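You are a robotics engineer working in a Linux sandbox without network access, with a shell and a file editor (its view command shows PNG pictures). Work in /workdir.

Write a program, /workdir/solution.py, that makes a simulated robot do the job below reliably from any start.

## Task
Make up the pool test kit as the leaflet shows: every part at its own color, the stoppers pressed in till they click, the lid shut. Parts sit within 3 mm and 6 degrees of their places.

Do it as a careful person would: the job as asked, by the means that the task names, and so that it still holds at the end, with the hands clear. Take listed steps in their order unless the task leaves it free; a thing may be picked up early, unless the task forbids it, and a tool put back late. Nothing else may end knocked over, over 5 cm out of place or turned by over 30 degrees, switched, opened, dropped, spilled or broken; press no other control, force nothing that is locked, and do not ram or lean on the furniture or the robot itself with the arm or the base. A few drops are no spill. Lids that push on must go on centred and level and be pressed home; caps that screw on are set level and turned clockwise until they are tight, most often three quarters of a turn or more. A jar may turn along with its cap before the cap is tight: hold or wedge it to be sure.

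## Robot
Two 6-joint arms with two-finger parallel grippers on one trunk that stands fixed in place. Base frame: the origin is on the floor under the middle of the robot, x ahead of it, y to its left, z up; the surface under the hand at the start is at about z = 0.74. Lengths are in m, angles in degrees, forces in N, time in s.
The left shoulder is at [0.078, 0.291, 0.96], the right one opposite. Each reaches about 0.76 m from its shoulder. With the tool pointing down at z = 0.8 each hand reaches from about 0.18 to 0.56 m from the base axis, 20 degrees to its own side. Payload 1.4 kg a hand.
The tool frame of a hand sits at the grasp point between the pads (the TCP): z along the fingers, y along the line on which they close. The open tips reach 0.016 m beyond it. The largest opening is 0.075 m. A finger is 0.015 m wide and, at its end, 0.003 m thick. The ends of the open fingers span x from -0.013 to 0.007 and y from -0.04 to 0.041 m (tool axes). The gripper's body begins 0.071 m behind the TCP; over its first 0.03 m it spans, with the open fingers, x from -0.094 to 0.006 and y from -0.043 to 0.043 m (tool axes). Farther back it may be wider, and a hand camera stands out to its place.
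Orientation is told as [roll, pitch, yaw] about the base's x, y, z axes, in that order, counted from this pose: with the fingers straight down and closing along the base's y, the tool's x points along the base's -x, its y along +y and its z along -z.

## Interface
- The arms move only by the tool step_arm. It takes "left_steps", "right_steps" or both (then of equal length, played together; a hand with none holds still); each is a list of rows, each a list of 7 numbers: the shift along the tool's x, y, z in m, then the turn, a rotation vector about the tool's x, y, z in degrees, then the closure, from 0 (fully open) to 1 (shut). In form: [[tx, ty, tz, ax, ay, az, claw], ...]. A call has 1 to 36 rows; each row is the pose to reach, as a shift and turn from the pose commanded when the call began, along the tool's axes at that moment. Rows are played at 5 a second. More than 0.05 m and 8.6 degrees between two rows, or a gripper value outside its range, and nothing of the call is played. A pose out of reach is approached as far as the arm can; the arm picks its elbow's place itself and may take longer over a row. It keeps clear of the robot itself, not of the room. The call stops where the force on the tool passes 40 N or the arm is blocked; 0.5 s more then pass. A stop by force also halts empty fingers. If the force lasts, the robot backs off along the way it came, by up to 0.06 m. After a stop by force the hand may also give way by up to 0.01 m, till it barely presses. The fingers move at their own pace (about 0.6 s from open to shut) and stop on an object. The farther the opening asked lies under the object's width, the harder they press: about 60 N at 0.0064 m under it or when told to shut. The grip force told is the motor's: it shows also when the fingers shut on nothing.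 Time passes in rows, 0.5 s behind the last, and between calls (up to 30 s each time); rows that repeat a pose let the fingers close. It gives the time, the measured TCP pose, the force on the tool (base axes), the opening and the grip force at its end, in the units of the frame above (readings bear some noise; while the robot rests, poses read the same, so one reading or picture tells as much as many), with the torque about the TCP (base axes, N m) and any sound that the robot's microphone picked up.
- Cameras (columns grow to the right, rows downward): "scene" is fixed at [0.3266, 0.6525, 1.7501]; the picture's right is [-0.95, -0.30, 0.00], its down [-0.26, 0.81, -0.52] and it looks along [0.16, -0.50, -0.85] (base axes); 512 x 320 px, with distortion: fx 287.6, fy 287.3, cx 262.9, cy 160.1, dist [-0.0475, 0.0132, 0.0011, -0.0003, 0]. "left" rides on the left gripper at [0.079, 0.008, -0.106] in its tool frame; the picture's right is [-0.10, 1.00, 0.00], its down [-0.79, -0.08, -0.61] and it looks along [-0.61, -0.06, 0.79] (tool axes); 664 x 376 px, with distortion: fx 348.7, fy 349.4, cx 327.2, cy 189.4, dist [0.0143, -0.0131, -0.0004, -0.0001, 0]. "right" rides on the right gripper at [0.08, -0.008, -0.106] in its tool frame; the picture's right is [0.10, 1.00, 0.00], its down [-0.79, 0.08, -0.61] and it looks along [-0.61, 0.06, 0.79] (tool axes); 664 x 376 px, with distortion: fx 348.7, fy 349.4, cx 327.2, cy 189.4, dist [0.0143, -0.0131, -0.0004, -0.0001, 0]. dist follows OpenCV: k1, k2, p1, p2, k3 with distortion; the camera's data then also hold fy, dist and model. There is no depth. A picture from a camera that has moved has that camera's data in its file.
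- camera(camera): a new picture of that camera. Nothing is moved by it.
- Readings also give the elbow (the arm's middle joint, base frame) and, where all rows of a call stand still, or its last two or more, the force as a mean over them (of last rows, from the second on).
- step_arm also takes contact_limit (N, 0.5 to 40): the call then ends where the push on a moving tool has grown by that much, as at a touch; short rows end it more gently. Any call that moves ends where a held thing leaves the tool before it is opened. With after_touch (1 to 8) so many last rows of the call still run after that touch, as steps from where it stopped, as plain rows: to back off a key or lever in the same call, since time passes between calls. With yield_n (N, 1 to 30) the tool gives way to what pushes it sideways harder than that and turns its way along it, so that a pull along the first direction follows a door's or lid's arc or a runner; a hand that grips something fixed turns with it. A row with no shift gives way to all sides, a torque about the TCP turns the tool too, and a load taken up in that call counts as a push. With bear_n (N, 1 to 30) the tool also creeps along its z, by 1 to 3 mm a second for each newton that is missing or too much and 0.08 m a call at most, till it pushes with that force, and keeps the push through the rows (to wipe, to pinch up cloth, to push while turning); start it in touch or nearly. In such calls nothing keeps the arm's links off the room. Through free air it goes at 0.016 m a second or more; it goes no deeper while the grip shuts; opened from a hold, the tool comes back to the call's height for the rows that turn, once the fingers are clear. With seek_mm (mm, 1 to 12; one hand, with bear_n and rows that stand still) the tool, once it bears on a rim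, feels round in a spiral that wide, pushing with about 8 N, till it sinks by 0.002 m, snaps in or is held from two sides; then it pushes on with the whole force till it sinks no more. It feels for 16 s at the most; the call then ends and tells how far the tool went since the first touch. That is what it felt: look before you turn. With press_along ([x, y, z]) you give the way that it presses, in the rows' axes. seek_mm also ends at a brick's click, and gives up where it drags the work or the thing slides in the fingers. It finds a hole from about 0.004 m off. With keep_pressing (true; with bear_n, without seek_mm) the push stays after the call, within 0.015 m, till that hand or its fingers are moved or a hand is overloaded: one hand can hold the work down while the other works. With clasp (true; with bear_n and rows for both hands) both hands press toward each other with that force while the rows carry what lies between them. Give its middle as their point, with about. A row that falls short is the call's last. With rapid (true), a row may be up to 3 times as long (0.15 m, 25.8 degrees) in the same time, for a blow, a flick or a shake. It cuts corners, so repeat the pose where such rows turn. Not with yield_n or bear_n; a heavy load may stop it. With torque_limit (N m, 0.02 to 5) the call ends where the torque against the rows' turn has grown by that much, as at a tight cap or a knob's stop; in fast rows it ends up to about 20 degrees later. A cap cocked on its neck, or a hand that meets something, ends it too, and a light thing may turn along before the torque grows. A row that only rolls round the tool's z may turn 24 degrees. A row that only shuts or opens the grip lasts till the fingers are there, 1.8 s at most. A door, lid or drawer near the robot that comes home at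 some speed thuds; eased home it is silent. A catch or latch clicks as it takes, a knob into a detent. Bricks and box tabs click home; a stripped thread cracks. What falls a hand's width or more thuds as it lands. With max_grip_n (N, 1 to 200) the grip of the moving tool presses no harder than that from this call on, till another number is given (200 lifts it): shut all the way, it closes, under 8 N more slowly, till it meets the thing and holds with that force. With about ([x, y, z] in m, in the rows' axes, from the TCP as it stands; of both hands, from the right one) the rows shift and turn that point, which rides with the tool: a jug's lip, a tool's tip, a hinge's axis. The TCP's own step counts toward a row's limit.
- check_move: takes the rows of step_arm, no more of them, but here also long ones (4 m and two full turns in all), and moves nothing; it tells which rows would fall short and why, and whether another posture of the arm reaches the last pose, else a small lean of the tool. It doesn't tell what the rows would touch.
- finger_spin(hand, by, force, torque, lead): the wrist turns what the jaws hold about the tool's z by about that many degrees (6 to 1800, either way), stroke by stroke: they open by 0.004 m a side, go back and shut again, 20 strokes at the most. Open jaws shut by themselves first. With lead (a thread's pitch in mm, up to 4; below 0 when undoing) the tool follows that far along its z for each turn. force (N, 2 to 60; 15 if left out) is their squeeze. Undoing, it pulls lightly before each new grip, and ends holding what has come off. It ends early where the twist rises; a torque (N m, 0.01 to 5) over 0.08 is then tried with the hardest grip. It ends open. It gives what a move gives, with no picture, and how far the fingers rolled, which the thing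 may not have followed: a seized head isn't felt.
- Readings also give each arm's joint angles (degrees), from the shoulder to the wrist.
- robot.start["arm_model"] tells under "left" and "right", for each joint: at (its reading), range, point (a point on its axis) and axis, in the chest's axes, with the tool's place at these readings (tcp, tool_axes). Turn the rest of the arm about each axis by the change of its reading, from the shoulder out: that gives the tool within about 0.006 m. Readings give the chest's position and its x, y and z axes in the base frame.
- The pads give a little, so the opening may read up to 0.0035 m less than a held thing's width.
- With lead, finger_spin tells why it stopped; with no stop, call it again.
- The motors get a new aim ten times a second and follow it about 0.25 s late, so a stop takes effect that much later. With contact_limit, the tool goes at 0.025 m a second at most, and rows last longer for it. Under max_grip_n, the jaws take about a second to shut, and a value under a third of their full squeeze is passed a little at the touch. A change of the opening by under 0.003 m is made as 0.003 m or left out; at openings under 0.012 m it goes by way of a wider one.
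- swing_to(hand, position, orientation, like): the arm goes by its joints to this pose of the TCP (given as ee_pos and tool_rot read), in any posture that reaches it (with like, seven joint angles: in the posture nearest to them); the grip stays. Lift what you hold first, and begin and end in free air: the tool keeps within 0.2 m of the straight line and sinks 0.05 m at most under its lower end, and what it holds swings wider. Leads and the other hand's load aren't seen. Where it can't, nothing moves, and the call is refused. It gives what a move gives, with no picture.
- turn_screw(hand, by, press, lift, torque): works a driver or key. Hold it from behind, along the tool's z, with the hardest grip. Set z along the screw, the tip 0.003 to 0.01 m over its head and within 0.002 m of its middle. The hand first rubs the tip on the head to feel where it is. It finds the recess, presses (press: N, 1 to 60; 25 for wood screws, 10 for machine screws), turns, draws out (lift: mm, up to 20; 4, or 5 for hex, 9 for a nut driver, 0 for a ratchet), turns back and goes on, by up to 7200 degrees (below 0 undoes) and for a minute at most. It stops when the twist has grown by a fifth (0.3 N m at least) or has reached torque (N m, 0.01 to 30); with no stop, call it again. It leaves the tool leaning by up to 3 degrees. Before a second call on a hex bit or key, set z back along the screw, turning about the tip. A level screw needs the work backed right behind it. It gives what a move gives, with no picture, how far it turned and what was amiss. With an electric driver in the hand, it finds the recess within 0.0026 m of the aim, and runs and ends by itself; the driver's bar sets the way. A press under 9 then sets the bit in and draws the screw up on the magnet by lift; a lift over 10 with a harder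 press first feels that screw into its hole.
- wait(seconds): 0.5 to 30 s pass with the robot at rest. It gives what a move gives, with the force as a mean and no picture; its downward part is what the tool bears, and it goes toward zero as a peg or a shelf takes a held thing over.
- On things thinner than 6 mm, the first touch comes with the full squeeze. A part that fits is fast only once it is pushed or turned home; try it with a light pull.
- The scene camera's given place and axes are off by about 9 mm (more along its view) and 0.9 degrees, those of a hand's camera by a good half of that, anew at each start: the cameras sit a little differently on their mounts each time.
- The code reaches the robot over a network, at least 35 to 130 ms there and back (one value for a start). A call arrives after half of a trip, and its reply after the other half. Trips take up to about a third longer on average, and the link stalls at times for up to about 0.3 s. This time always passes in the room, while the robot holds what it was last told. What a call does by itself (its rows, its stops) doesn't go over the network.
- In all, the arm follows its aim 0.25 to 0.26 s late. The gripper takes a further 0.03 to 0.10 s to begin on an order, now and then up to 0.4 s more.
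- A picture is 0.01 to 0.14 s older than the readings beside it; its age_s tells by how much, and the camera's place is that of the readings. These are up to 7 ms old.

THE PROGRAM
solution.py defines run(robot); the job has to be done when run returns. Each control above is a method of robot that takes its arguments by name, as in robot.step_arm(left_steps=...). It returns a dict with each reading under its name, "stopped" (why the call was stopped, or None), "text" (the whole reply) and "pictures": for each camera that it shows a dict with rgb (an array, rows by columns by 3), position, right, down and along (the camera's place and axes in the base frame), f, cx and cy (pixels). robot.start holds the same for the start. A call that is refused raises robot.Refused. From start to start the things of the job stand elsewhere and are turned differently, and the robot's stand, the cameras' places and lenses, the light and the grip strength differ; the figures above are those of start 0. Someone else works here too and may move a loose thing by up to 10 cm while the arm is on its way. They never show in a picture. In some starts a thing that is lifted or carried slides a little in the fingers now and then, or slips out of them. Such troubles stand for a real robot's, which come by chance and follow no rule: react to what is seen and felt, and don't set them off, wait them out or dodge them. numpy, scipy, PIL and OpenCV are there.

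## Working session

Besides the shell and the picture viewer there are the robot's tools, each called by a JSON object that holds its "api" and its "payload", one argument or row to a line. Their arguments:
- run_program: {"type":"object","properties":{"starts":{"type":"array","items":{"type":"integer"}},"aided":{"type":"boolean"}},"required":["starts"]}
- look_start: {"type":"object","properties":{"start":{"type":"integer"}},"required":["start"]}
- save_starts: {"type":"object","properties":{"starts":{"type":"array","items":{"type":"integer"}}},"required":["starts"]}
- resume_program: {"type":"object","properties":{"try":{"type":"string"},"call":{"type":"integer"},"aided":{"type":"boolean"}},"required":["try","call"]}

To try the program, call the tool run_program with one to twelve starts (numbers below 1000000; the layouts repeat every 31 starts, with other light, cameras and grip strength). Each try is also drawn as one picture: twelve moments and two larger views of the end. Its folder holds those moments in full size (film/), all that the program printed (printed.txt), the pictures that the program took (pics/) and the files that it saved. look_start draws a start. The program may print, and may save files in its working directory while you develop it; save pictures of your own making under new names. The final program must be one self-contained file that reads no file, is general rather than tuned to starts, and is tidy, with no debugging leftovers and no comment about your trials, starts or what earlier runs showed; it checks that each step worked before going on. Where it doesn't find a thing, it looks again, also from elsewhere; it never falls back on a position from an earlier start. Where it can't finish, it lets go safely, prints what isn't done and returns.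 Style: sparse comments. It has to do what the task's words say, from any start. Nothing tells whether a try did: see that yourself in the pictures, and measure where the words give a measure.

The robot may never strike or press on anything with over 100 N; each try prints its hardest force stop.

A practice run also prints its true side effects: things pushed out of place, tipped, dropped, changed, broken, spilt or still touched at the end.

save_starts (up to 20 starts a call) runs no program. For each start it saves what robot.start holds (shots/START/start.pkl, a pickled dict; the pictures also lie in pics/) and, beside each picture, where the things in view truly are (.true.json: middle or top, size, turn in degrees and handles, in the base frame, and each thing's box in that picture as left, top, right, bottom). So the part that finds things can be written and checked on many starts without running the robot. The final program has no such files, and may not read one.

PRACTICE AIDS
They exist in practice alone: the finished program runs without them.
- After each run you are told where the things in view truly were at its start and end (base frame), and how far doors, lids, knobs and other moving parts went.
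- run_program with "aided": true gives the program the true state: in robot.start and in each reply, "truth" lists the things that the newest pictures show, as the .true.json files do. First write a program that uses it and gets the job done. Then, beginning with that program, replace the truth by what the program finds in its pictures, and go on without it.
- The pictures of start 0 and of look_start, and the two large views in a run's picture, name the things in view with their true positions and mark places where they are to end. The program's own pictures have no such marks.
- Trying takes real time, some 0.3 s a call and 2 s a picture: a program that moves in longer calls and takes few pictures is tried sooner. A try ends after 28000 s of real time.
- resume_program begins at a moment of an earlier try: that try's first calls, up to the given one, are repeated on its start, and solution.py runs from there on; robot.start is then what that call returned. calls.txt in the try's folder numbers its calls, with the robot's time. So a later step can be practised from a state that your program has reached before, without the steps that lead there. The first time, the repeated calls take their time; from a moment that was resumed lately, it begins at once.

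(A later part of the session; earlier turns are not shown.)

```bash
cd /workdir && cat src/a_base.py src/e_space.py
```

```text
"""Makes up the pool test kit in the leaflet's order and shuts its lid.

Both arms first calibrate themselves on the case's colour rings. Each part is then found
with the hand cameras, measured in the fingers, felt into its place and checked there.
Lengths are in metres unless marked mm; the world frame is level, with the table at TABLE.
"""
import contextlib
import copy
import functools
import itertools

import cv2
import numpy as np
from scipy.optimize import least_squares
from scipy.spatial.transform import Rotation

MM = 0.001
TABLE = 0.74
UP = np.array([0.0, 0.0, 1.0])
rad = np.radians


class Trouble(Exception):
    """A step did not work out and may be tried again."""


class Stuck(Exception):
    """The job cannot go on."""


# ---------------------------------------------------------------- poses

def pose(rotation=np.eye(3), position=(0, 0, 0)):
    matrix = np.zeros(np.broadcast_shapes(np.shape(rotation)[:-2], np.shape(position)[:-1]) + (4, 4))
    matrix[..., :3, :3], matrix[..., :3, 3], matrix[..., 3, 3] = rotation, position, 1
    return matrix


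def turn(vector):
    return cv2.Rodrigues(np.array(vector, float))[0]


def step(six):
    return pose(turn(six[3:]), six[:3])


def six_of(matrix):
    return np.r_[matrix[:3, 3], Rotation.from_matrix(matrix[:3, :3]).as_rotvec()]


def shift(x=0.0, y=0.0, z=0.0):
    return pose(position=(x, y, z))


def standing(x, y, yaw=0.0, z=TABLE):
    return pose(turn([0, 0, yaw]), (x, y, z))


def inv(matrix):
    return np.linalg.inv(matrix)


def apply(matrix, points):
    return points @ np.swapaxes(matrix[..., :3, :3], -1, -2) + (
        matrix[:3, 3] if matrix.ndim == 2 else matrix[..., None, :3, 3])


def unit(vectors):
    return vectors / (np.linalg.norm(vectors, axis=-1, keepdims=True) + 1e-12)


def yaw_of(matrix):
    return np.arctan2(matrix[1, 0], matrix[0, 0])


def lean_of(matrix):
    return np.arccos(np.clip(matrix[2, 2], -1, 1))


def covariance(spread):
    """A spread is a covariance of shift and turn, or just its six sigmas."""
    return np.diag(np.square(spread)) if np.ndim(spread) == 1 else spread


def spread_at(spread, frame):
    """The covariance, in the axes of `frame`, of a thing that rides with the origin, which has this spread."""
    moves = np.array([six_of(inv(frame) @ step(d) @ frame) for d in np.eye(6) * 1e-5]) * 1e5
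    return moves.T @ covariance(spread) @ moves


def sigmas(shifts_mm, turns_deg):
    return np.r_[np.broadcast_to(shifts_mm, 3) * MM, rad(np.broadcast_to(turns_deg, 3))]


def tool_axes(yaw, tilt, roll=0.0):
    """Fingers pointing down, then tilted forward, with the camera behind them."""
    angles = np.stack(np.broadcast_arrays(yaw, np.negative(tilt), roll), -1)
    return Rotation.from_euler('ZYX', angles).as_matrix() * [-1, 1, -1]


# ---------------------------------------------------------------- solids

FAR = 0.03


def solid(frame, low, high, rounded=False):
    """A box between two corners in `frame`, or the upright cylinder within it."""
    low, high = np.array(low, float), np.array(high, float)
    half = (high - low) / 2
    return frame @ shift(*(low + high) / 2), half, min(half[:2]) if rounded else 0.0


def clearance(points, radii, solids):
    """The least gap (FAR at most) between each set of spheres and the solids."""
    flat = points.reshape(-1, 3).astype(np.float32)
    radii = np.broadcast_to(radii, points.shape[:-1]).ravel()
    gaps = np.full(len(flat), FAR)
    columns, reach = np.ascontiguousarray(flat.T), FAR + radii.max(initial=0)
    for frame, half, rounding in solids:
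        extent = abs(frame[:3, :3]) @ half + reach
        near = np.flatnonzero(abs(columns[2] - frame[2, 3]) < extent[2])
        for axis in (1, 0):
            near = near[abs(columns[axis, near] - frame[axis, 3]) < extent[axis]]
        if len(near):
            x, y, z = (abs((flat[near] - frame[:3, 3]) @ frame[:3, :3]) - half + [rounding, rounding, 0]).T
            side = np.hypot(np.maximum(x, 0), np.maximum(y, 0)) + np.minimum(np.maximum(x, y), 0) - rounding
            distance = np.hypot(np.maximum(side, 0), np.maximum(z, 0)) + np.minimum(np.maximum(side, z), 0)
            gaps[near] = np.minimum(gaps[near], distance - radii[near])
    return gaps.reshape(points.shape[:-1]).min(-1)


def unhidden(eyes, points, solids):
    """Which points no solid hides from the eyes."""
    shown = np.ones(np.broadcast_shapes(eyes.shape, points.shape)[:-1], bool)
    for frame, half, rounding in solids:
        start = (eyes - frame[:3, 3]) @ frame[:3, :3]
        way = (points - eyes) @ frame[:3, :3] + 1e-9
        bound = np.sign(way) * (half - [0.1 * rounding, 0.1 * rounding, 0])
        enter, leave = ((-bound - start) / way).max(-1), ((bound - start) / way).min(-1)
        shown &= (enter > leave) | (leave < 0) | (enter > 0.99)
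    return shown


# ---------------------------------------------------------------- arm kinematics

UPPER_ARM, FOREARM, FOREARM_RISE, WRIST, HAND, HAND_OFFSET = 0.264, 0.245, 0.06, 0.074, 0.1663, 0.044
JOINT_LOW = rad([-140, -88, -88, -88, -88, -118])
JOINT_HIGH = rad([140, 118, 85, 88, 88, 118])


def shoulder(side):
    return np.array([0.06, 0.3 * side, 0.96])


def forward(side, joints):
    """Tool poses, and the places of the shoulder, the elbow, the two wrist joints and the wrist's motor."""
    q = np.asarray(joints)[..., None]
    s, c = np.sin(q[..., 0, :]), np.cos(q[..., 0, :])
    out, across = np.concatenate([c, s, 0 * c], -1), np.concatenate([-s, c, 0 * c], -1)
    a2 = q[..., 1, :]
    a3 = a2 + q[..., 2, :]
    a4 = a3 + q[..., 3, :]

    def ahead(angle):
        return np.cos(angle) * out - np.sin(angle) * UP

    def above(angle):
        return np.sin(angle) * out + np.cos(angle) * UP

    root = shoulder(side) + 0.02 * out
    elbow = root + UPPER_ARM * above(a2)
    bend = elbow + FOREARM * ahead(a3) + FOREARM_RISE * above(a3)
    wrist = bend + WRIST * ahead(a4)
    s5, c5, s6, c6 = np.sin(q[..., 4, :]), np.cos(q[..., 4, :]), np.sin(q[..., 5, :]), np.cos(q[..., 5, :])
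    z = c5 * ahead(a4) + s5 * across
    level = c5 * across - s5 * ahead(a4)
    x, y = s6 * level - c6 * above(a4), c6 * level + s6 * above(a4)
    tool = np.zeros(q.shape[:-2] + (4, 4))
    tool[..., :3, :] = np.stack([x, y, z, wrist + HAND * z + HAND_OFFSET * x], -1)
    tool[..., 3, 3] = 1
    return tool, np.stack([root, elbow, bend, wrist, wrist + 0.066 * above(a4)], -2)


def inverse(side, tool):
    """Joint angles for tool poses; NaN where there are none."""
    x, y, z = tool[..., :3, 0], tool[..., :3, 1], tool[..., :3, 2]
    w = tool[..., :3, 3] - HAND * z - HAND_OFFSET * x - shoulder(side)
    q1 = np.arctan2(w[..., 1], w[..., 0])
    s, c = np.sin(q1), np.cos(q1)
    pitch = np.arctan2(-z[..., 2], z[..., 0] * c + z[..., 1] * s)
    q5 = np.arcsin(np.clip(z[..., 1] * c - z[..., 0] * s, -1, 1))
    r = np.hypot(w[..., 0], w[..., 1]) - 0.02 - WRIST * np.cos(pitch)
    v = w[..., 2] + WRIST * np.sin(pitch)
    span = np.hypot(r, v)
    cosine = (UPPER_ARM ** 2 + span ** 2 - FOREARM ** 2 - FOREARM_RISE ** 2) / (2 * UPPER_ARM * span)
    q2 = np.arctan2(r, v) - np.arccos(np.where(abs(cosine) < 0.995, cosine, np.nan))
    a3 = np.arctan2(UPPER_ARM * np.cos(q2) - v, r - UPPER_ARM * np.sin(q2)) + np.arctan2(FOREARM_RISE, FOREARM)
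    above = np.stack([np.sin(pitch) * c, np.sin(pitch) * s, np.cos(pitch)], -1)
    q6 = np.arctan2((y * above).sum(-1), -(x * above).sum(-1))
    return np.stack([q1, q2, a3 - q2, pitch - a3, q5, q6], -1)


def joint_margin(joints):
    return np.nan_to_num(np.minimum(joints - JOINT_LOW, JOINT_HIGH - joints), nan=-1.0).min(-1)


def gravity_torques(side, joints):
    tool, places = forward(side, joints)
    root, elbow, bend, wrist, _ = np.moveaxis(places, -2, 0)
    centres = [(1.47, (root + elbow) / 2), (0.98, (elbow + bend) / 2), (0.47, wrist),
               (1.0, wrist + 0.06 * tool[..., :3, 2])]
    across = np.cross(UP, unit(root - shoulder(side)))
    axes = [across, across, across, np.cross(unit(wrist - bend), across)]
    torques = np.zeros(np.shape(joints))
    for k, (axis, place) in enumerate(zip(axes, (root, elbow, bend, wrist))):
        moment = sum(mass * (centre - place) for mass, centre in centres[k:])
        torques[..., k + 1] = (np.cross(moment, -9.81 * UP) * axis).sum(-1)
    return torques


# ---------------------------------------------------------------- the hand's shape

# Cuts through a finger, in mm: height along the tool's z, far edge in x, thickness.
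FINGER = np.array([[16, -6, 2.8], [0, -19, 5.5], [-11.3, -27, 7.5], [-30, -40, 15.2], [-48, -56, 22.7],
                   [-55, -94, 24], [-62, -94, 24]]) * MM
FINGER_FRONT, FINGER_TIP = 0.0056, 0.016
WIDEST = 0.075


def finger_cut(z):
    return np.interp(-z, -FINGER[:, 0], FINGER[:, 1]), np.interp(-z, -FINGER[:, 0], FINGER[:, 2])


def hand_pieces(gap):
    """The fingers and their rails as convex point sets in the tool frame."""
    pieces = []
    for sign in (1, -1):
        cuts = [[(x, sign * (gap / 2 + y), z) for x in (far, FINGER_FRONT) for y in (0, thick)]
                for z, far, thick in FINGER]
        pieces += [np.array(a + b) for a, b in zip(cuts[:-2], cuts[1:])]
    half = max(0.05, gap / 2 + 0.025)
    return pieces + [np.array(list(itertools.product((-0.094, 0.007), (-half, half), (-0.061, -0.085))))]


@functools.lru_cache(64)
def hand_spheres(gap):
    """The whole hand as rows of x, y, z and radius in the tool frame."""
    spheres = []
    for z in np.array([15, 9, 2, -6, -14, -23, -33, -44, -55]) * MM:
        far, thick = finger_cut(z)
        radius = thick / 2
        count = int((FINGER_FRONT - far) / max(1.4 * radius, 0.005)) + 1
        for x in np.linspace(far + radius, FINGER_FRONT - radius, count):
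            spheres += [(x, sign * (gap / 2 + radius), z, radius) for sign in (1, -1)]
    half = max(0.046, gap / 2 + 0.025) - 0.012
    spheres += [(x, y, -0.073, 0.013) for x in np.linspace(-0.083, -0.005, 5) for y in np.linspace(-half, half, 6)]
    spheres += [(-HAND_OFFSET, 0, z, 0.031) for z in (-0.1, -0.125, -0.15)]
    spheres += [(x, 0, -0.113, 0.007) for x in np.linspace(0, 0.065, 6)]
    return np.array(spheres + [(-0.084, 0, -0.095, 0.018), (0.086, 0, -0.114, 0.02)])


# ---------------------------------------------------------------- keeping clear of things

THINGS_TOP = 0.105


def table_solid(height=0.0):
    return solid(shift(z=TABLE), (0.1, -2, -0.2), (2, 2, height))


CROSSBAR = solid(np.eye(4), (-0.3, -0.43, 0.8), (0.162, 0.43, 0.852))
KEEP_OUT = [solid(np.eye(4), (-0.3, -0.437, 0.794), (0.169, 0.437, 0.856))] + [
    solid(shift(*shoulder(side)), (-0.037, -0.057, -0.11), (0.077, 0.057, 0.005), True) for side in (1, -1)]
LINK_RADII = np.array([0.045, 0.035, 0.035, 0.035, 0.046, 0.04, 0.035, 0.035])


def link_points(arm, joints):
    """Points along the forearm and the wrist."""
    places = apply(arm.base, forward(arm.side, arm.true_joints(joints))[1])
    shares = np.array([[0, 1, 0, 0, 0], [0, 0.6, 0.4, 0, 0], [0, 0.4, 0.6, 0, 0], [0, 0.2, 0.8, 0, 0], [0, 0, 1, 0, 0],
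                       [0, 0, 0.5, 0.5, 0], [0, 0, 0, 1, 0], [0, 0, 0, 0, 1]])
    return shares @ places


def arm_solids(arm, joints):
    hand = apply(arm.tool(joints), np.array([[0, 0, -0.01], [-0.06, 0, -0.07], [0.07, 0, -0.11]]))
    return [solid(shift(*point), [-0.052] * 3, [0.052] * 3, True) for point in [*link_points(arm, joints), *hand]]


def gap_to(arm, joints, spheres, solids):
    """The least gap that the arm and the spheres on its tool leave, for each row of joint readings."""
    points = np.concatenate([apply(arm.tool(joints), spheres[:, :3]), link_points(arm, joints)], -2)
    return clearance(points, np.r_[spheres[:, 3], LINK_RADII], solids)


def gap_to_body(arm, joints, hand):
    """The robot keeps off its own body by its readings."""
    tools, places = forward(arm.side, joints)
    points = np.concatenate([apply(tools, hand[:, :3]), places[..., 2:, :]], -2)
    return clearance(points, np.r_[hand[:, 3], 0.05, 0.04, 0.04], KEEP_OUT)


def room_for(arm, joints, opening, solids):
    hand = hand_spheres(round(opening, 3))
    return np.minimum(gap_to(arm, joints, hand, solids), gap_to_body(arm, joints, hand))


def travel(start, end):
    return np.linalg.norm((end - start) * [1, 1, 0.8, 0.5, 0.5, 0.3], axis=-1)


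def strain(joints):
    """A cost for postures in which the arm is hard to steer."""
    margin = np.degrees(joint_margin(joints))
    stretch = np.nan_to_num(-np.degrees(joints[..., 2]))
    return np.where(margin > 2, np.maximum(0, 8 - margin) / 4 + (np.maximum(0, stretch - 30) / 15) ** 2, np.inf)


def tucked(arm, heading, radius=0.22, height=1.02, tilt=rad(10)):
    place = shoulder(arm.side) + [radius * np.cos(heading), radius * np.sin(heading), height - 0.96]
    return arm.joints_for(pose(tool_axes(heading, tilt), place))


def home(arm):
    return tucked(arm, rad(25) * arm.side)


def route(arm, goal, groups, random):
    """Waypoints that take the arm to `goal` with room to spare from each group of solids."""
    def rooms(path):
        return np.array([gap_to_body(arm, path, arm.hand())] + [gap_to(arm, path, arm.spheres(), solids) for solids in groups])

    def stopovers(joints):
        tool = arm.tool(joints)
        inward = -np.array([np.cos(joints[0]), np.sin(joints[0]), 0])
        moved = [shift(*(back * inward + rise * UP)) @ tool
                 for back in (0, 0.05, 0.13) for rise in (0, 0.04, 0.1, 0.17) if back or rise]
        others = [*arm.joints_for(np.array(moved)), tucked(arm, joints[0]), tucked(arm, joints[0], 0.26, 1.1)]
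        return [joints] + [q for q in others if joint_margin(q) > 0]

    legs = {}

    def is_free(start, end):
        key = start.tobytes() + end.tobytes()
        if key not in legs:
            path = np.linspace(start, end, 3 + int(travel(start, end) / 0.05))
            needed = np.minimum(ends[:, :1] + 0.04 * travel(arm.joints, path), ends[:, 1:] + 0.04 * travel(path, goal))
            legs[key] = np.all(rooms(path) > np.minimum(needed - 0.002, 0.018))
        return legs[key]

    def detour():
        """Grows random branches from both ends till they meet."""
        trees = [[(end, q) for q in stopovers(end) if is_free(end, q)] or [(end,)] for end in (arm.joints, goal)]
        for k in range(1500):
            mine, others = trees[k % 2], trees[1 - k % 2]
            branch = mine[random.integers(len(mine))]
            tip = branch[-1] + random.normal(0, random.choice([0.06, 0.15, 0.3]), 6)
            if strain(tip) < np.inf and is_free(branch[-1], tip):
                mine.append((*branch, tip))
                other = min(others, key=lambda other: travel(other[-1], tip))
                if is_free(tip, other[-1]):
                    return (*mine[-1], *other[::-1])[::1 - 2 * (k % 2)]
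        raise Trouble('no free way for the arm')

    ends = rooms(np.array([arm.joints, goal]))
    ways = [(arm.joints, a, b, goal) for a in stopovers(arm.joints) for b in stopovers(goal)]
    for way in sorted(ways, key=lambda way: sum(map(travel, way, way[1:]))):
        if is_free(*way[:2]) and is_free(*way[2:]) and is_free(*way[1:3]):
            return [end for start, end in zip(way, way[1:]) if end is not start]
    way, waypoints = detour(), []
    while len(way) > 1:
        way = way[max(k for k in range(1, len(way)) if k == 1 or is_free(way[0], way[k])):]
        waypoints.append(way[0])
    return waypoints
```

```bash
cd /workdir && cat src/d_parts.py
```

```text
# ---------------------------------------------------------------- the parts

# Each paint's log red and log blue over green, and its usual log brightness, with the plate as white.
PAINTS = {
    'black': (0.04, -0.03, 3.85), 'blue': (-0.43, 0.55, 5.0), 'brown': (0.4, -0.38, 4.6),
    'green': (-0.72, -0.53, 4.9), 'orange': (0.64, -0.85, 5.25), 'pink': (0.56, 0.19, 5.25),
    'purple': (0.39, 0.66, 4.95), 'red': (1.05, -0.1, 5.15), 'yellow': (0.19, -1.25, 5.25),
    'teal': (-0.79, -0.02, 4.9), 'grey': (0.04, -0.04, 4.75), 'white': (0.03, -0.04, 5.25),
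    'tab': (-0.25, 0.4, 4.8), 'clear': (-0.01, -0.03, 5.25),
    'glaring red': (0.42, 0.0, 5.6), 'glaring yellow': (0.05, -0.4, 5.8)}


def likeness(logs, paint):
    paint = np.asarray(paint, np.float32)
    u, v = logs[..., 0] - logs[..., 1], logs[..., 2] - logs[..., 1]
    depth = np.hypot(paint[..., 0], paint[..., 1])
    share = np.clip((u * paint[..., 0] + v * paint[..., 1]) / depth ** 2, 0.6, 1.12)
    tint = ((u - share * paint[..., 0]) ** 2 + (v - share * paint[..., 1]) ** 2) / (0.06 + 0.06 * depth) ** 2
    brightest = np.maximum(np.maximum(logs[..., 0], logs[..., 1]), logs[..., 2])
    light = np.maximum(abs(brightest - paint[..., 2]) - 0.4 - np.minimum(depth, 0.7) / 2, 0) / 0.2
    return np.exp(-0.5 * (tint + light ** 2))


def edge_rating(inside, outside, contrast, paints):
    telling = np.clip(np.hypot(paints[..., 0], paints[..., 1]) / 0.4, 0.2, 0.9)
    return likeness(inside, paints) * (1 - telling * likeness(outside, paints)) * contrast / (contrast + 0.15)


def paint_edge(logs, centres, paints):
    """Rates steps at which an edge's own paint gives way to anything else."""
    contrast = np.linalg.norm(logs[:, centres + 3] - logs[:, centres - 3], axis=2)
    return edge_rating(logs[:, centres - 6], logs[:, centres + 6], contrast, paints[:, None])


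class Part:
    """A loose part; its frame lies in the middle of its underside, z up."""

    round, stands, clicks, snug = True, True, False, False
    foot, squeeze, weight, most_lean = 0.0, 60, 0.1, rad(4.5)
    skews, glares, slips = (), (False,), ()
    # How far above its seat it may be let go, and the cost of that.
    drops = ((0.0, 0), (0.011, 2.5))

    def __init__(self, name):
        self.name, self.pose = name, None
        self.lost, self.sought, self.sunk, self.placed = True, False, False, False
        self.host = self.seat = None
        self.faint = 0.08 * (name in ('white', 'tube', 'black', 'block', 'stirrer'))

    def stances(self, spacing=10):
        """The ways it can rest on the table."""
        yaws = rad(np.arange(0, 360, spacing))
        upright = [standing(0, 0, yaw, self.foot) for yaw in ([0] if self.round else yaws)]
        lying = [standing(0, 0, yaw, self.half[1]) @ pose(turn([roll, 0, 0])) @ shift(z=-self.height / 2)
                 for yaw in yaws for roll in rad([90] if self.round else [90, -90])]
        return upright, lying + [standing(0, 0, 0, self.height) @ pose(turn([np.pi, 0, 0]))] * self.clicks


class Turned(Part):
    """A round part made of sections: bottom, top, bottom radius and top radius in mm, and paint."""

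    def __init__(self, name, sections, holds, weight=0.1, squeeze=60):
        super().__init__(name)
        self.weight, self.squeeze = weight, squeeze
        self.holds = [(0, (0, 0, height * MM), width * MM, cost) for height, width, cost in holds]
        self.sections = [(*np.array(section[:4]) * MM, section[4]) for section in sections]
        self.height = self.sections[-1][1]
        self.half = np.full(2, max(section[2] for section in self.sections))
        painted = [s for s in self.sections if s[4] not in (None, 'clear') and s[1] - s[0] > 0.005]
        self.probes = [(0.6 * (s[2] + s[3]) / 2 * np.array([x, y, 0]) + (s[0] + s[1]) / 2 * UP, s[4])
                       for s in painted for x, y in ((1, 0), (0, 1), (-1, 0), (0, -1))]

    def solids(self, frame):
        return [solid(frame, (-r0, -r0, z0), (r0, r0, z1), True) for z0, z1, r0, _, _ in self.sections]

    def spheres(self):
        return np.array([(0, 0, z, r0) for z0, z1, r0, _, _ in self.sections
                         for z in np.arange(max(z0, r0), min(z1, self.height - 0.6 * r0), 0.6 * r0)]
                        + [(0, 0, self.height / 2, self.half[0])])

    def outline(self, eye, spacing, glare):
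        outline, distance, bearing = Outline(), np.hypot(*eye[:2]) + 1e-6, np.arctan2(eye[1], eye[0])

        def ring(angles):
            return np.c_[np.cos(bearing + angles), np.sin(bearing + angles), 0 * angles]

        for k, (z0, z1, r0, r1, paint) in enumerate(self.sections):
            if paint is None:
                continue
            slope = (r1 - r0) / (z1 - z0)
            limit = np.arccos(np.clip((r0 + slope * (eye[2] - z0)) / distance, -1, 1))
            if 0.3 < limit < 2.8:
                for out in ring(np.array([limit, -limit])):
                    outline.line(r0 * out + z0 * UP, r1 * out + z1 * UP, out, PAINTS[paint], spacing)
            count = int(2 * np.pi * r0 / spacing / 1.5)
            angles = (np.arange(count) + 0.5) / count * 2 * np.pi - np.pi
            for z, radius, way, beside in ((z0, r0, -1, k - 1), (z1, r1, 1, k + 1)):
                other = self.sections[beside] if 0 <= beside < len(self.sections) else None
                joined = other is not None and other[2 + (way < 0)] > radius - 0.0015
                if way * (eye[2] - z) > 0 and not joined:
                    out = ring(angles[abs(angles) > limit + 0.1])
                    outline.add(radius * out + z * UP, np.cross(UP, out), out, PAINTS[paint])
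                elif not (joined and (other[4] == paint or paint == 'clear')):
                    out = ring(angles[abs(angles) < limit - 0.25])
                    outline.add(radius * out + z * UP, np.cross(UP, out), way * UP, PAINTS[paint])
        rows = outline.array()
        wider = [solid(np.eye(4), (-s[2], -s[2], s[0]), (s[2], s[2], s[1]), True) for s in self.sections]
        shown = np.ones(len(rows), bool)
        for piece, section in zip(wider, self.sections):
            narrower = np.hypot(*rows[:, 0, :2].T) < section[2] - 0.002
            beyond = (rows[:, 0, 2] - section[0]) * (eye[2] - section[0]) < 1e-9
            shown &= ~(narrower & beyond) | unhidden(eye, rows[:, 0], [piece])
        return rows[shown]


def rectangle(outline, middle, first, second, paint, spacing, sides=(0, 1, 2, 3)):
    """Adds sides of the rectangle middle ± first ± second, in the order +first, -first, +second, -second."""
    middle, first, second = (np.array(v, float) * MM for v in (middle, first, second))
    for side in sides:
        out, along = [(first, second), (-first, second), (second, first), (-second, first)][side]
        outline.line(middle + out - along, middle + out + along, unit(out), PAINTS[paint], spacing)


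def box_edges(outline, eye, half, height, paint, spacing):
    """Adds the edges of a box that stand out against what lies behind it."""
    half, middle = np.r_[half, height / 2], height / 2 * UP
    for a, b in ((0, 1), (0, 2), (1, 2)):
        for sa, sb in itertools.product((1, -1), repeat=2):
            first, second, along = sa * np.eye(3)[a], sb * np.eye(3)[b], np.eye(3)[3 - a - b] * half
            if ((eye - middle) @ first > half[a]) != ((eye - middle) @ second > half[b]):
                point = middle + (first + second) * half
                outline.line(point - along, point + along, unit(first + second), PAINTS[paint], spacing)


class Slide(Part):
    round, foot, height, half = False, 0.006, 0.088, np.array([0.011, 0.002])
    stands, snug = False, True
    drops = (0.006, 0), (0.014, 1), (0.022, 2), (0.03, 3.5)
    holds = [(yaw, (0, 0, 0.08), 0.004, 0) for yaw in (0, 180)] + [
        (yaw + angle, (0, 0, 0.08), 0.022, 1 + abs(angle) / 8) for yaw in (90, -90) for angle in (0, 16, -16, 30, -30)]

    def __init__(self, paint):
        super().__init__(f'{paint} slide')
        self.paint = paint
        self.probes = [(np.array([x, 0, z]), paint) for x in (-0.008, 0, 0.008) for z in (0.034, 0.074)]

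    def solids(self, frame):
        return [solid(frame, (*-self.half, 0), (*self.half, self.height))]

    def spheres(self):
        radius = max(self.half[1], 0.005)
        return np.array([(x, 0, z, radius) for x in np.linspace(radius - self.half[0], self.half[0] - radius, 7)
                         for z in np.linspace(radius, self.height - radius, 6)])

    def outline(self, eye, spacing, glare):
        outline = Outline()
        box_edges(outline, eye, self.half, self.height, self.paint, spacing)
        return outline.array()


class Tab(Slide):
    """The only part of the clear lid that shows well."""

    height, half = 0.004, np.array([0.0095, 0.025])
    place = shift(-0.1755, 0, 0.008)


class Block(Slide):
    """The clear comparator block, its yellow end toward +x."""

    foot, height, half, weight = 0.0, 0.08, np.array([0.056, 0.014]), 2.2
    stands, snug, drops = True, False, ((0.0, 0),)
    skews, glares = [(0, 0, yaw) for yaw in (12, -12, 24, -24, 36, -36)] + [(14, 0, 0), (-14, 0, 0)], (False, True)
    slips = [shift(x * MM) for x in (10, -10, 20, -20, 30, -30)]
    holds = [(yaw, (x, 0, z), 0.028, abs(x) / 0.015 + cost) for yaw in (0, 180) for z, cost in ((0.05, 0), (0.068, 3))
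             for x in (0, -0.02, 0.02, -0.04, 0.04)]

    def __init__(self):
        Part.__init__(self, 'block')
        self.probes = [(np.array([sign * x, y, 0.078]), paint) for sign, paint in ((1, 'yellow'), (-1, 'red'))
                       for x in (0.008, 0.022, 0.036, 0.05) for y in (-0.0125, 0.0125)]

    def outline(self, eye, spacing, glare):
        outline = Outline()
        for (x, paint), y in itertools.product(((29, 'yellow'), (-29, 'red')), (1, -1)):
            side, top = y * eye[1] > self.half[1], eye[2] > self.height
            if side:
                rectangle(outline, (x, 14 * y, 73), (27, 0, 0), (0, 0, 7), paint, spacing,
                          (0, 1, 3, 2)[:4 - (top and not glare)])
            if top:
                rectangle(outline, (x, 12 * y, 80), (27, 0, 0), (0, 2 * y, 0), 'glaring ' * glare + paint, spacing,
                          (0, 1, 3, 2)[:4 - side])
        return outline.array()


class Rack(Part):
    """The stand, known by the stirrer and the slides that are still in it."""

    round, height, half = False, 0.025, np.array([0.076, 0.021])

    def __init__(self, parts):
        super().__init__('rack')
        self.members = {parts[name]: shift(x, 0, parts[name].foot)
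                        for name, x in (('stirrer', 0.05), ('red slide', 0), ('yellow slide', -0.05))}

    @property
    def probes(self):
        return [(apply(place, point), paint) for part, place in self.members.items() for point, paint in part.probes]

    solids = Slide.solids

    def outline(self, eye, spacing, glare):
        rows = np.concatenate([part.outline(eye - place[:3, 3], spacing, glare) + np.outer([1, 0, 0, 0], place[:3, 3])
                               for part, place in self.members.items()])
        return rows[rows[:, 0, 2] > self.height + 0.002]


def bottle(name):
    return Turned(name, [(0, 5.2, 13, 13, None), (5.2, 49, 13.2, 13.2, name), (49, 58.3, 13, 10.4, None),
                         (58.3, 71, 10.4, 10.4, name), (71, 83, 10.4, 8.45, name), (83, 85, 8.45, 7.2, name)],
                  [(42, 26, 0), (66, 21, 2.5)], 0.4, 40)


def large_bottle(name):
    if name == 'white':
        body = [(0, 1, 17, 18, name), (1, 64, 18, 18, name), (64, 67, 18, 16, name), (67, 70.7, 16, 12.8, None)]
    else:
        body = [(0, 7, 18, 18, None), (7, 61.4, 18, 18, name), (61.4, 70.7, 18, 12.8, None)]
    return Turned(name, body + [(70.7, 83, 12.8, 12.8, name), (83, 94, 12.8, 10.9, name), (94, 96, 10.9, 9.3, name)],
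                  [(49, 36, 0), (78, 26, 2.5)], 1.05, 40)


def stopper(paint):
    radius = 12.9 if paint == 'teal' else 12
    part = Turned(f'{paint} stopper', [(0, 7.5, radius - 4, radius - 4, paint), (7.5, 20.8, radius, radius, paint),
                                       (20.8, 22, radius, radius - 1.2, paint)], [(20, 2 * radius, 0), (23, 2 * radius, 0.8)])
    part.clicks, part.snug, part.drops, part.most_lean = True, True, ((0.0, 0),), rad(12)
    return part


def make_parts():
    """All parts, in the leaflet's order."""
    stirrer = Turned('stirrer', [(0, 65, 3.8, 3.8, 'grey'), (65, 70, 3.8, 6.8, 'grey'), (70, 91, 6.8, 6.8, 'grey')], [(82, 14, 0)])
    stirrer.foot, stirrer.stands, stirrer.snug = 0.006, False, True
    stirrer.drops, stirrer.most_lean = ((0.0, 0),), rad(2.4)
    tube = Turned('tube', [(0, 51.5, 12.5, 12.5, 'clear'), (51.5, 65.3, 12.6, 12.6, 'teal'), (65.3, 75, 12.5, 12.5, 'clear'),
                           (75, 76, 12.3, 12.3, 'white')], [(64, 25, 0)], squeeze=40)
    parts = [*map(bottle, ('yellow', 'black', 'orange', 'red')), *map(large_bottle, ('white', 'brown')),
             *map(bottle, ('purple', 'blue', 'green', 'pink')), stirrer, tube, stopper('teal'), Block(),
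             Slide('yellow'), Slide('red'), stopper('yellow'), stopper('red')]
    parts = {part.name: part for part in parts}
    for name, part in parts.items():
        well = {'stirrer': 'grey', 'tube': 'teal'}.get(name, name)
        if well in WELLS:
            part.seat, part.depth = shift(*well_centre(well, FLOOR)), PLATE - FLOOR
    block = parts['block']
    block.seat, block.depth = standing(*POCKET, rad(-90), FLOOR), POCKET_TOP - FLOOR
    for name, host, x, z in (('teal stopper', 'tube', 0, 68), ('yellow slide', 'block', 14.5, 8),
                             ('red slide', 'block', -14.5, 8), ('yellow stopper', 'block', 40, 72),
                             ('red stopper', 'block', -40, 72)):
        part = parts[name]
        part.host, part.seat, part.depth = parts[host], shift(x * MM, 0, z * MM), parts[host].height - z * MM
        part.depth -= 0.0015 * part.clicks
    return parts


def visible_outline(part, frame, picture, solids, spacing=0.002, glare=False):
    outline = part.outline(apply(inv(frame), picture.eye), spacing, glare)
    return outline[unhidden(picture.eye, apply(frame, outline[:, 0]), solids)]


def fit_part(picture, part, prior, spread, solids=(), ladders=WIDE_AND_NARROW, hidden=None):
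    slack = np.hypot(0.3, 0.2 * MM * picture.focal[0] / np.linalg.norm(picture.eye - prior[:3, 3]))
    return best_fit(Fit(picture, prior, spread, lambda frame: visible_outline(part, frame, picture, solids, glare=glare),
                        paint_edge, hidden, reaches, slack) for reaches in ladders for glare in part.glares)


def fit_along(picture, part, prior, spread, solids, hidden=None):
    """Stripes also fit when they are shifted along themselves, so other places are tried. Gives the fit and the slip."""
    best, chosen = fit_part(picture, part, prior, spread, solids, hidden=hidden), np.eye(4)
    least = 1.4 * best.hits * best.share + 5
    for slip in part.slips if best.share < 0.72 else ():
        fit = fit_part(picture, part, prior @ slip, spread, solids, hidden=hidden)
        if fit.share > 0.55 and fit.hits * fit.share > least:
            best, chosen, least = fit, slip, fit.hits * fit.share
    return best, chosen


def view_quality(picture, part, frame, solids):
    points = apply(frame, np.array([point for point, _ in part.probes]))
    shown = picture.shows(picture.project(points))
    if not shown.any():
        return 0.0
    shown &= unhidden(picture.eye, points, solids)
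    return shown.mean() ** 2 * min(0.3 / np.linalg.norm(picture.eye - points[0]), 1.2) ** 2


def edge_scores(picture, part, frame, moves, solids):
    """How well the part's edges show for each of these small moves, and how much this picture counts."""
    outline = visible_outline(part, frame, picture, solids, 0.005)
    points = apply(frame, outline[:, 0])
    pixels = picture.project(points)
    out = picture.project(points + 1e-3 * outline[:, 2] @ frame[:3, :3].T) - pixels
    normals = unit((picture.project(points + 1e-3 * outline[:, 1] @ frame[:3, :3].T) - pixels)[:, ::-1] * [-1, 1])
    usable = picture.shows(pixels)
    if usable.sum() < 6:
        return np.zeros(len(moves)), 0.0
    distance = np.linalg.norm(picture.eye - frame[:3, 3])
    reach = np.clip(0.002 * picture.focal[0] / distance, 1.5, 5)
    across = (normals * np.sign((normals * out).sum(1, keepdims=True)) * reach)[usable]
    pixels = picture.project(points[usable] + moves[:, None])
    inside, outside = (log_colour(picture.colours(pixels + sign * across)) for sign in (-1, 1))
    rating = edge_rating(inside, outside, np.linalg.norm(outside - inside, axis=-1), outline[usable, 3])
    return rating.mean(1), usable.mean() ** 2 * min(0.3 / distance, 1.5) ** 2


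def edge_grain(picture):
    """At each pixel the edge's doubled direction, as long as the edge is strong for its surroundings."""
    gy, gx = np.gradient(cv2.GaussianBlur(log_colour(picture.rgb), (0, 0), 0.8), axis=(0, 1))
    strength = np.sqrt((gx * gx + gy * gy).sum(2, keepdims=True)) + 1e-6
    grain = cv2.GaussianBlur(np.dstack([(gx * gx - gy * gy).sum(2), 2 * (gx * gy).sum(2)]) / strength, (0, 0), 1.2)
    return grain / (cv2.GaussianBlur(strength, (0, 0), 10)[..., None] + 0.008)


class Search:
    """Finds parts in a stretch of the table from several pictures."""

    CELL = 0.004

    def __init__(self, pictures, low, high, screens):
        self.pictures, self.screens = pictures, screens
        self.xs, self.ys = (np.arange(a, b, self.CELL) for a, b in zip(low, high))
        self.levels, self.votes = {}, {}

    def cells(self, height):
        return np.stack(np.broadcast_arrays(self.xs[:, None], self.ys, TABLE + height), -1)

    def level(self, height):
        """For each picture: the cells at this height that it shows, their colours and their weights."""
        if height not in self.levels:
            cells = self.cells(height).reshape(-1, 3)
            self.levels[height] = []
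            for picture in self.pictures:
                pixels = picture.project(cells)
                shown = np.flatnonzero(picture.shows(pixels))
                shown = shown[unhidden(picture.eye, cells[shown], self.screens)]
                weight = np.minimum(0.3 / np.linalg.norm(cells[shown] - picture.eye, axis=1), 1) ** 2
                self.levels[height].append((shown.astype(np.int32), picture.colours(pixels[shown]).astype(np.float16),
                                            weight.astype(np.float16)))
        return self.levels[height]

    def vote(self, paint, height):
        key = paint, 0.013 * round(height / 0.013)
        if key not in self.votes:
            total, weights = np.zeros((2, len(self.xs) * len(self.ys)), np.float32)
            for shown, colours, weight in self.level(key[1]):
                total[shown] += weight * likeness(log_colour(colours), PAINTS[paint])
                weights[shown] += weight
            self.votes[key] = (total / (weights + 0.15)).reshape(len(self.xs), -1)
        return self.votes[key]

    def paint_votes(self, part, stance):
        total = 0
        for point, paint in part.probes:
            x, y, z = apply(stance, point)
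            votes = self.vote(paint, z)
            total = total + cv2.warpAffine(votes, np.array([[1, 0, -y / self.CELL], [0, 1, -x / self.CELL]]),
                                           votes.shape[::-1])
        return total / len(part.probes)

    def shape_votes(self, part):
        """How well the flanks and rims of an upright round part stand out from the clutter, at each cell."""
        flanks = [(z, np.interp(z, (z0, z1), (r0, r1))) for z0, z1, r0, r1, paint in part.sections if paint
                  for z in np.arange(z0 + 0.005, z1, 0.012)]
        rims = [(0, part.sections[0][2]), part.sections[-3][::2][:2], (part.height, -part.sections[-1][3])]
        total, weights = np.zeros((2, len(self.xs) * len(self.ys)), np.float32)
        for picture, (shown, _, weight) in zip(self.pictures, self.level(0.039)):
            cells, grain = self.cells(0.0).reshape(-1, 3)[shown], edge_grain(picture)
            nearer = unit((picture.eye - cells) * [1, 1, 0])
            x, y = unit(picture.project(cells + part.height * UP) - picture.project(cells)).T

            def upright(edges, way):
                ratings = [sample(grain, picture.project(cells + z * UP + radius * way)) for z, radius in edges]
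                return np.clip((np.array(ratings) * np.c_[y * y - x * x, -2 * x * y]).sum(-1), -0.6, 0.6).mean(0)

            if len(shown):
                sides = np.minimum(*(upright(flanks, np.cross(sign * UP, nearer)) for sign in (1, -1)))
                total[shown] += weight * (sides - 0.5 * upright(rims, nearer) + 0.1)
                weights[shown] += weight
        return np.maximum(total / (weights + 0.15), 0).reshape(len(self.xs), -1)

    def guesses(self, part, stances, count, taken, by_shape):
        maps = np.array([self.paint_votes(part, stance) for stance in stances])
        if by_shape:
            maps = np.sqrt(maps) * self.shape_votes(part)
        best, which = np.max(maps, 0), np.argmax(maps, 0)
        best = best - 0.7 * cv2.GaussianBlur(best, (0, 0), 0.03 / self.CELL)
        best[clearance(self.cells(0.02)[..., None, :], 0.0, taken) < 0.004] = 0
        for _ in range(count):
            i, j = np.unravel_index(best.argmax(), best.shape)
            if best[i, j] > 0.05:
                yield shift(self.xs[i], self.ys[j], TABLE) @ stances[which[i, j]]
            cv2.circle(best, (int(j), int(i)), 5, 0, -1)

    def settle(self, part, frame, turning):
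        """Moves a guess to where the part's edges show best; gives the score and the pose."""
        middle = apply(frame, part.height / 2 * UP)
        pictures = sorted(self.pictures, key=lambda picture: -view_quality(picture, part, frame, self.screens))[:6]
        for span, swing in ((0.006, 0), (0.003, 5)):
            moves = np.array([(x, y, 0) for x in np.linspace(-span, span, 5) for y in np.linspace(-span, span, 5)])
            results = []
            for angle in rad([0, swing, -swing] if swing and turning else [0]):
                turned = shift(*middle) @ standing(0, 0, angle, 0) @ shift(*-middle) @ frame
                scores, weights = zip(*(edge_scores(p, part, turned, moves, self.screens) for p in pictures))
                scores = np.dot(weights, scores) / (sum(weights) + 0.1)
                results.append((scores.max(), shift(*moves[scores.argmax()]) @ turned))
            score, frame = max(results, key=lambda result: result[0])
        return score, frame

    def confirm(self, part, frame):
        """The share of the part's edges that the best pictures show, and the pose that they agree on."""
        qualities = np.array([view_quality(picture, part, frame, self.screens) for picture in self.pictures])
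        total, information, pull = 0, np.diag(np.r_[[0.01] * 3, [0.1] * 3] ** -2), np.zeros(6)
        for k in np.argsort(-qualities)[:4]:
            if qualities[k] > 0:
                fit = fit_part(self.pictures[k], part, frame, np.r_[[0.004] * 3, [0.03] * 3], self.screens, [(10, 5, 2.5)])
                total += qualities[k] * fit.share
                weight = fit.share ** 2 * inv(inv(fit.information) + covariance(sigmas(3, 1.1)))
                information, pull = information + weight, pull + weight @ six_of(inv(frame) @ fit.pose)
        moved = frame @ step(np.linalg.solve(information, pull)) @ inv(frame)
        middle = apply(frame, part.height / 2 * UP)
        change = standing(*apply(moved, middle)[:2], yaw_of(moved), 0) @ shift(*-middle[:2])
        return total / (np.sort(qualities)[-4:].sum() + 0.05), change @ frame

    def find(self, part, taken, lying=False):
        """The likeliest poses of the part outside the taken solids, each with its share of edges found."""
        by_shape = part.name == 'white' and not lying
        count = 5 if by_shape else 30 if part.name in ('white', 'stirrer') else 8
        guesses = self.guesses(part, part.stances()[lying], count, taken, by_shape)
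        if lying and part.clicks:
            guesses = [shift(*apply(guess, part.height / 2 * UP)[:2], TABLE) @ stance
                       for guess in itertools.islice(guesses, 3) for stance in part.stances(20)[1]]
        settled = sorted((self.settle(part, guess, lying or not part.round) for guess in guesses), key=lambda r: -r[0])
        results = []
        for score, frame in settled:
            if score > 0.4 * settled[0][0] and len(results) < 5 and all(
                    np.linalg.norm(frame[:3, 3] - other[:3, 3]) > 0.012 for _, other in results):
                results.append(self.confirm(part, frame))
        return sorted(results, key=lambda result: -result[0])
```

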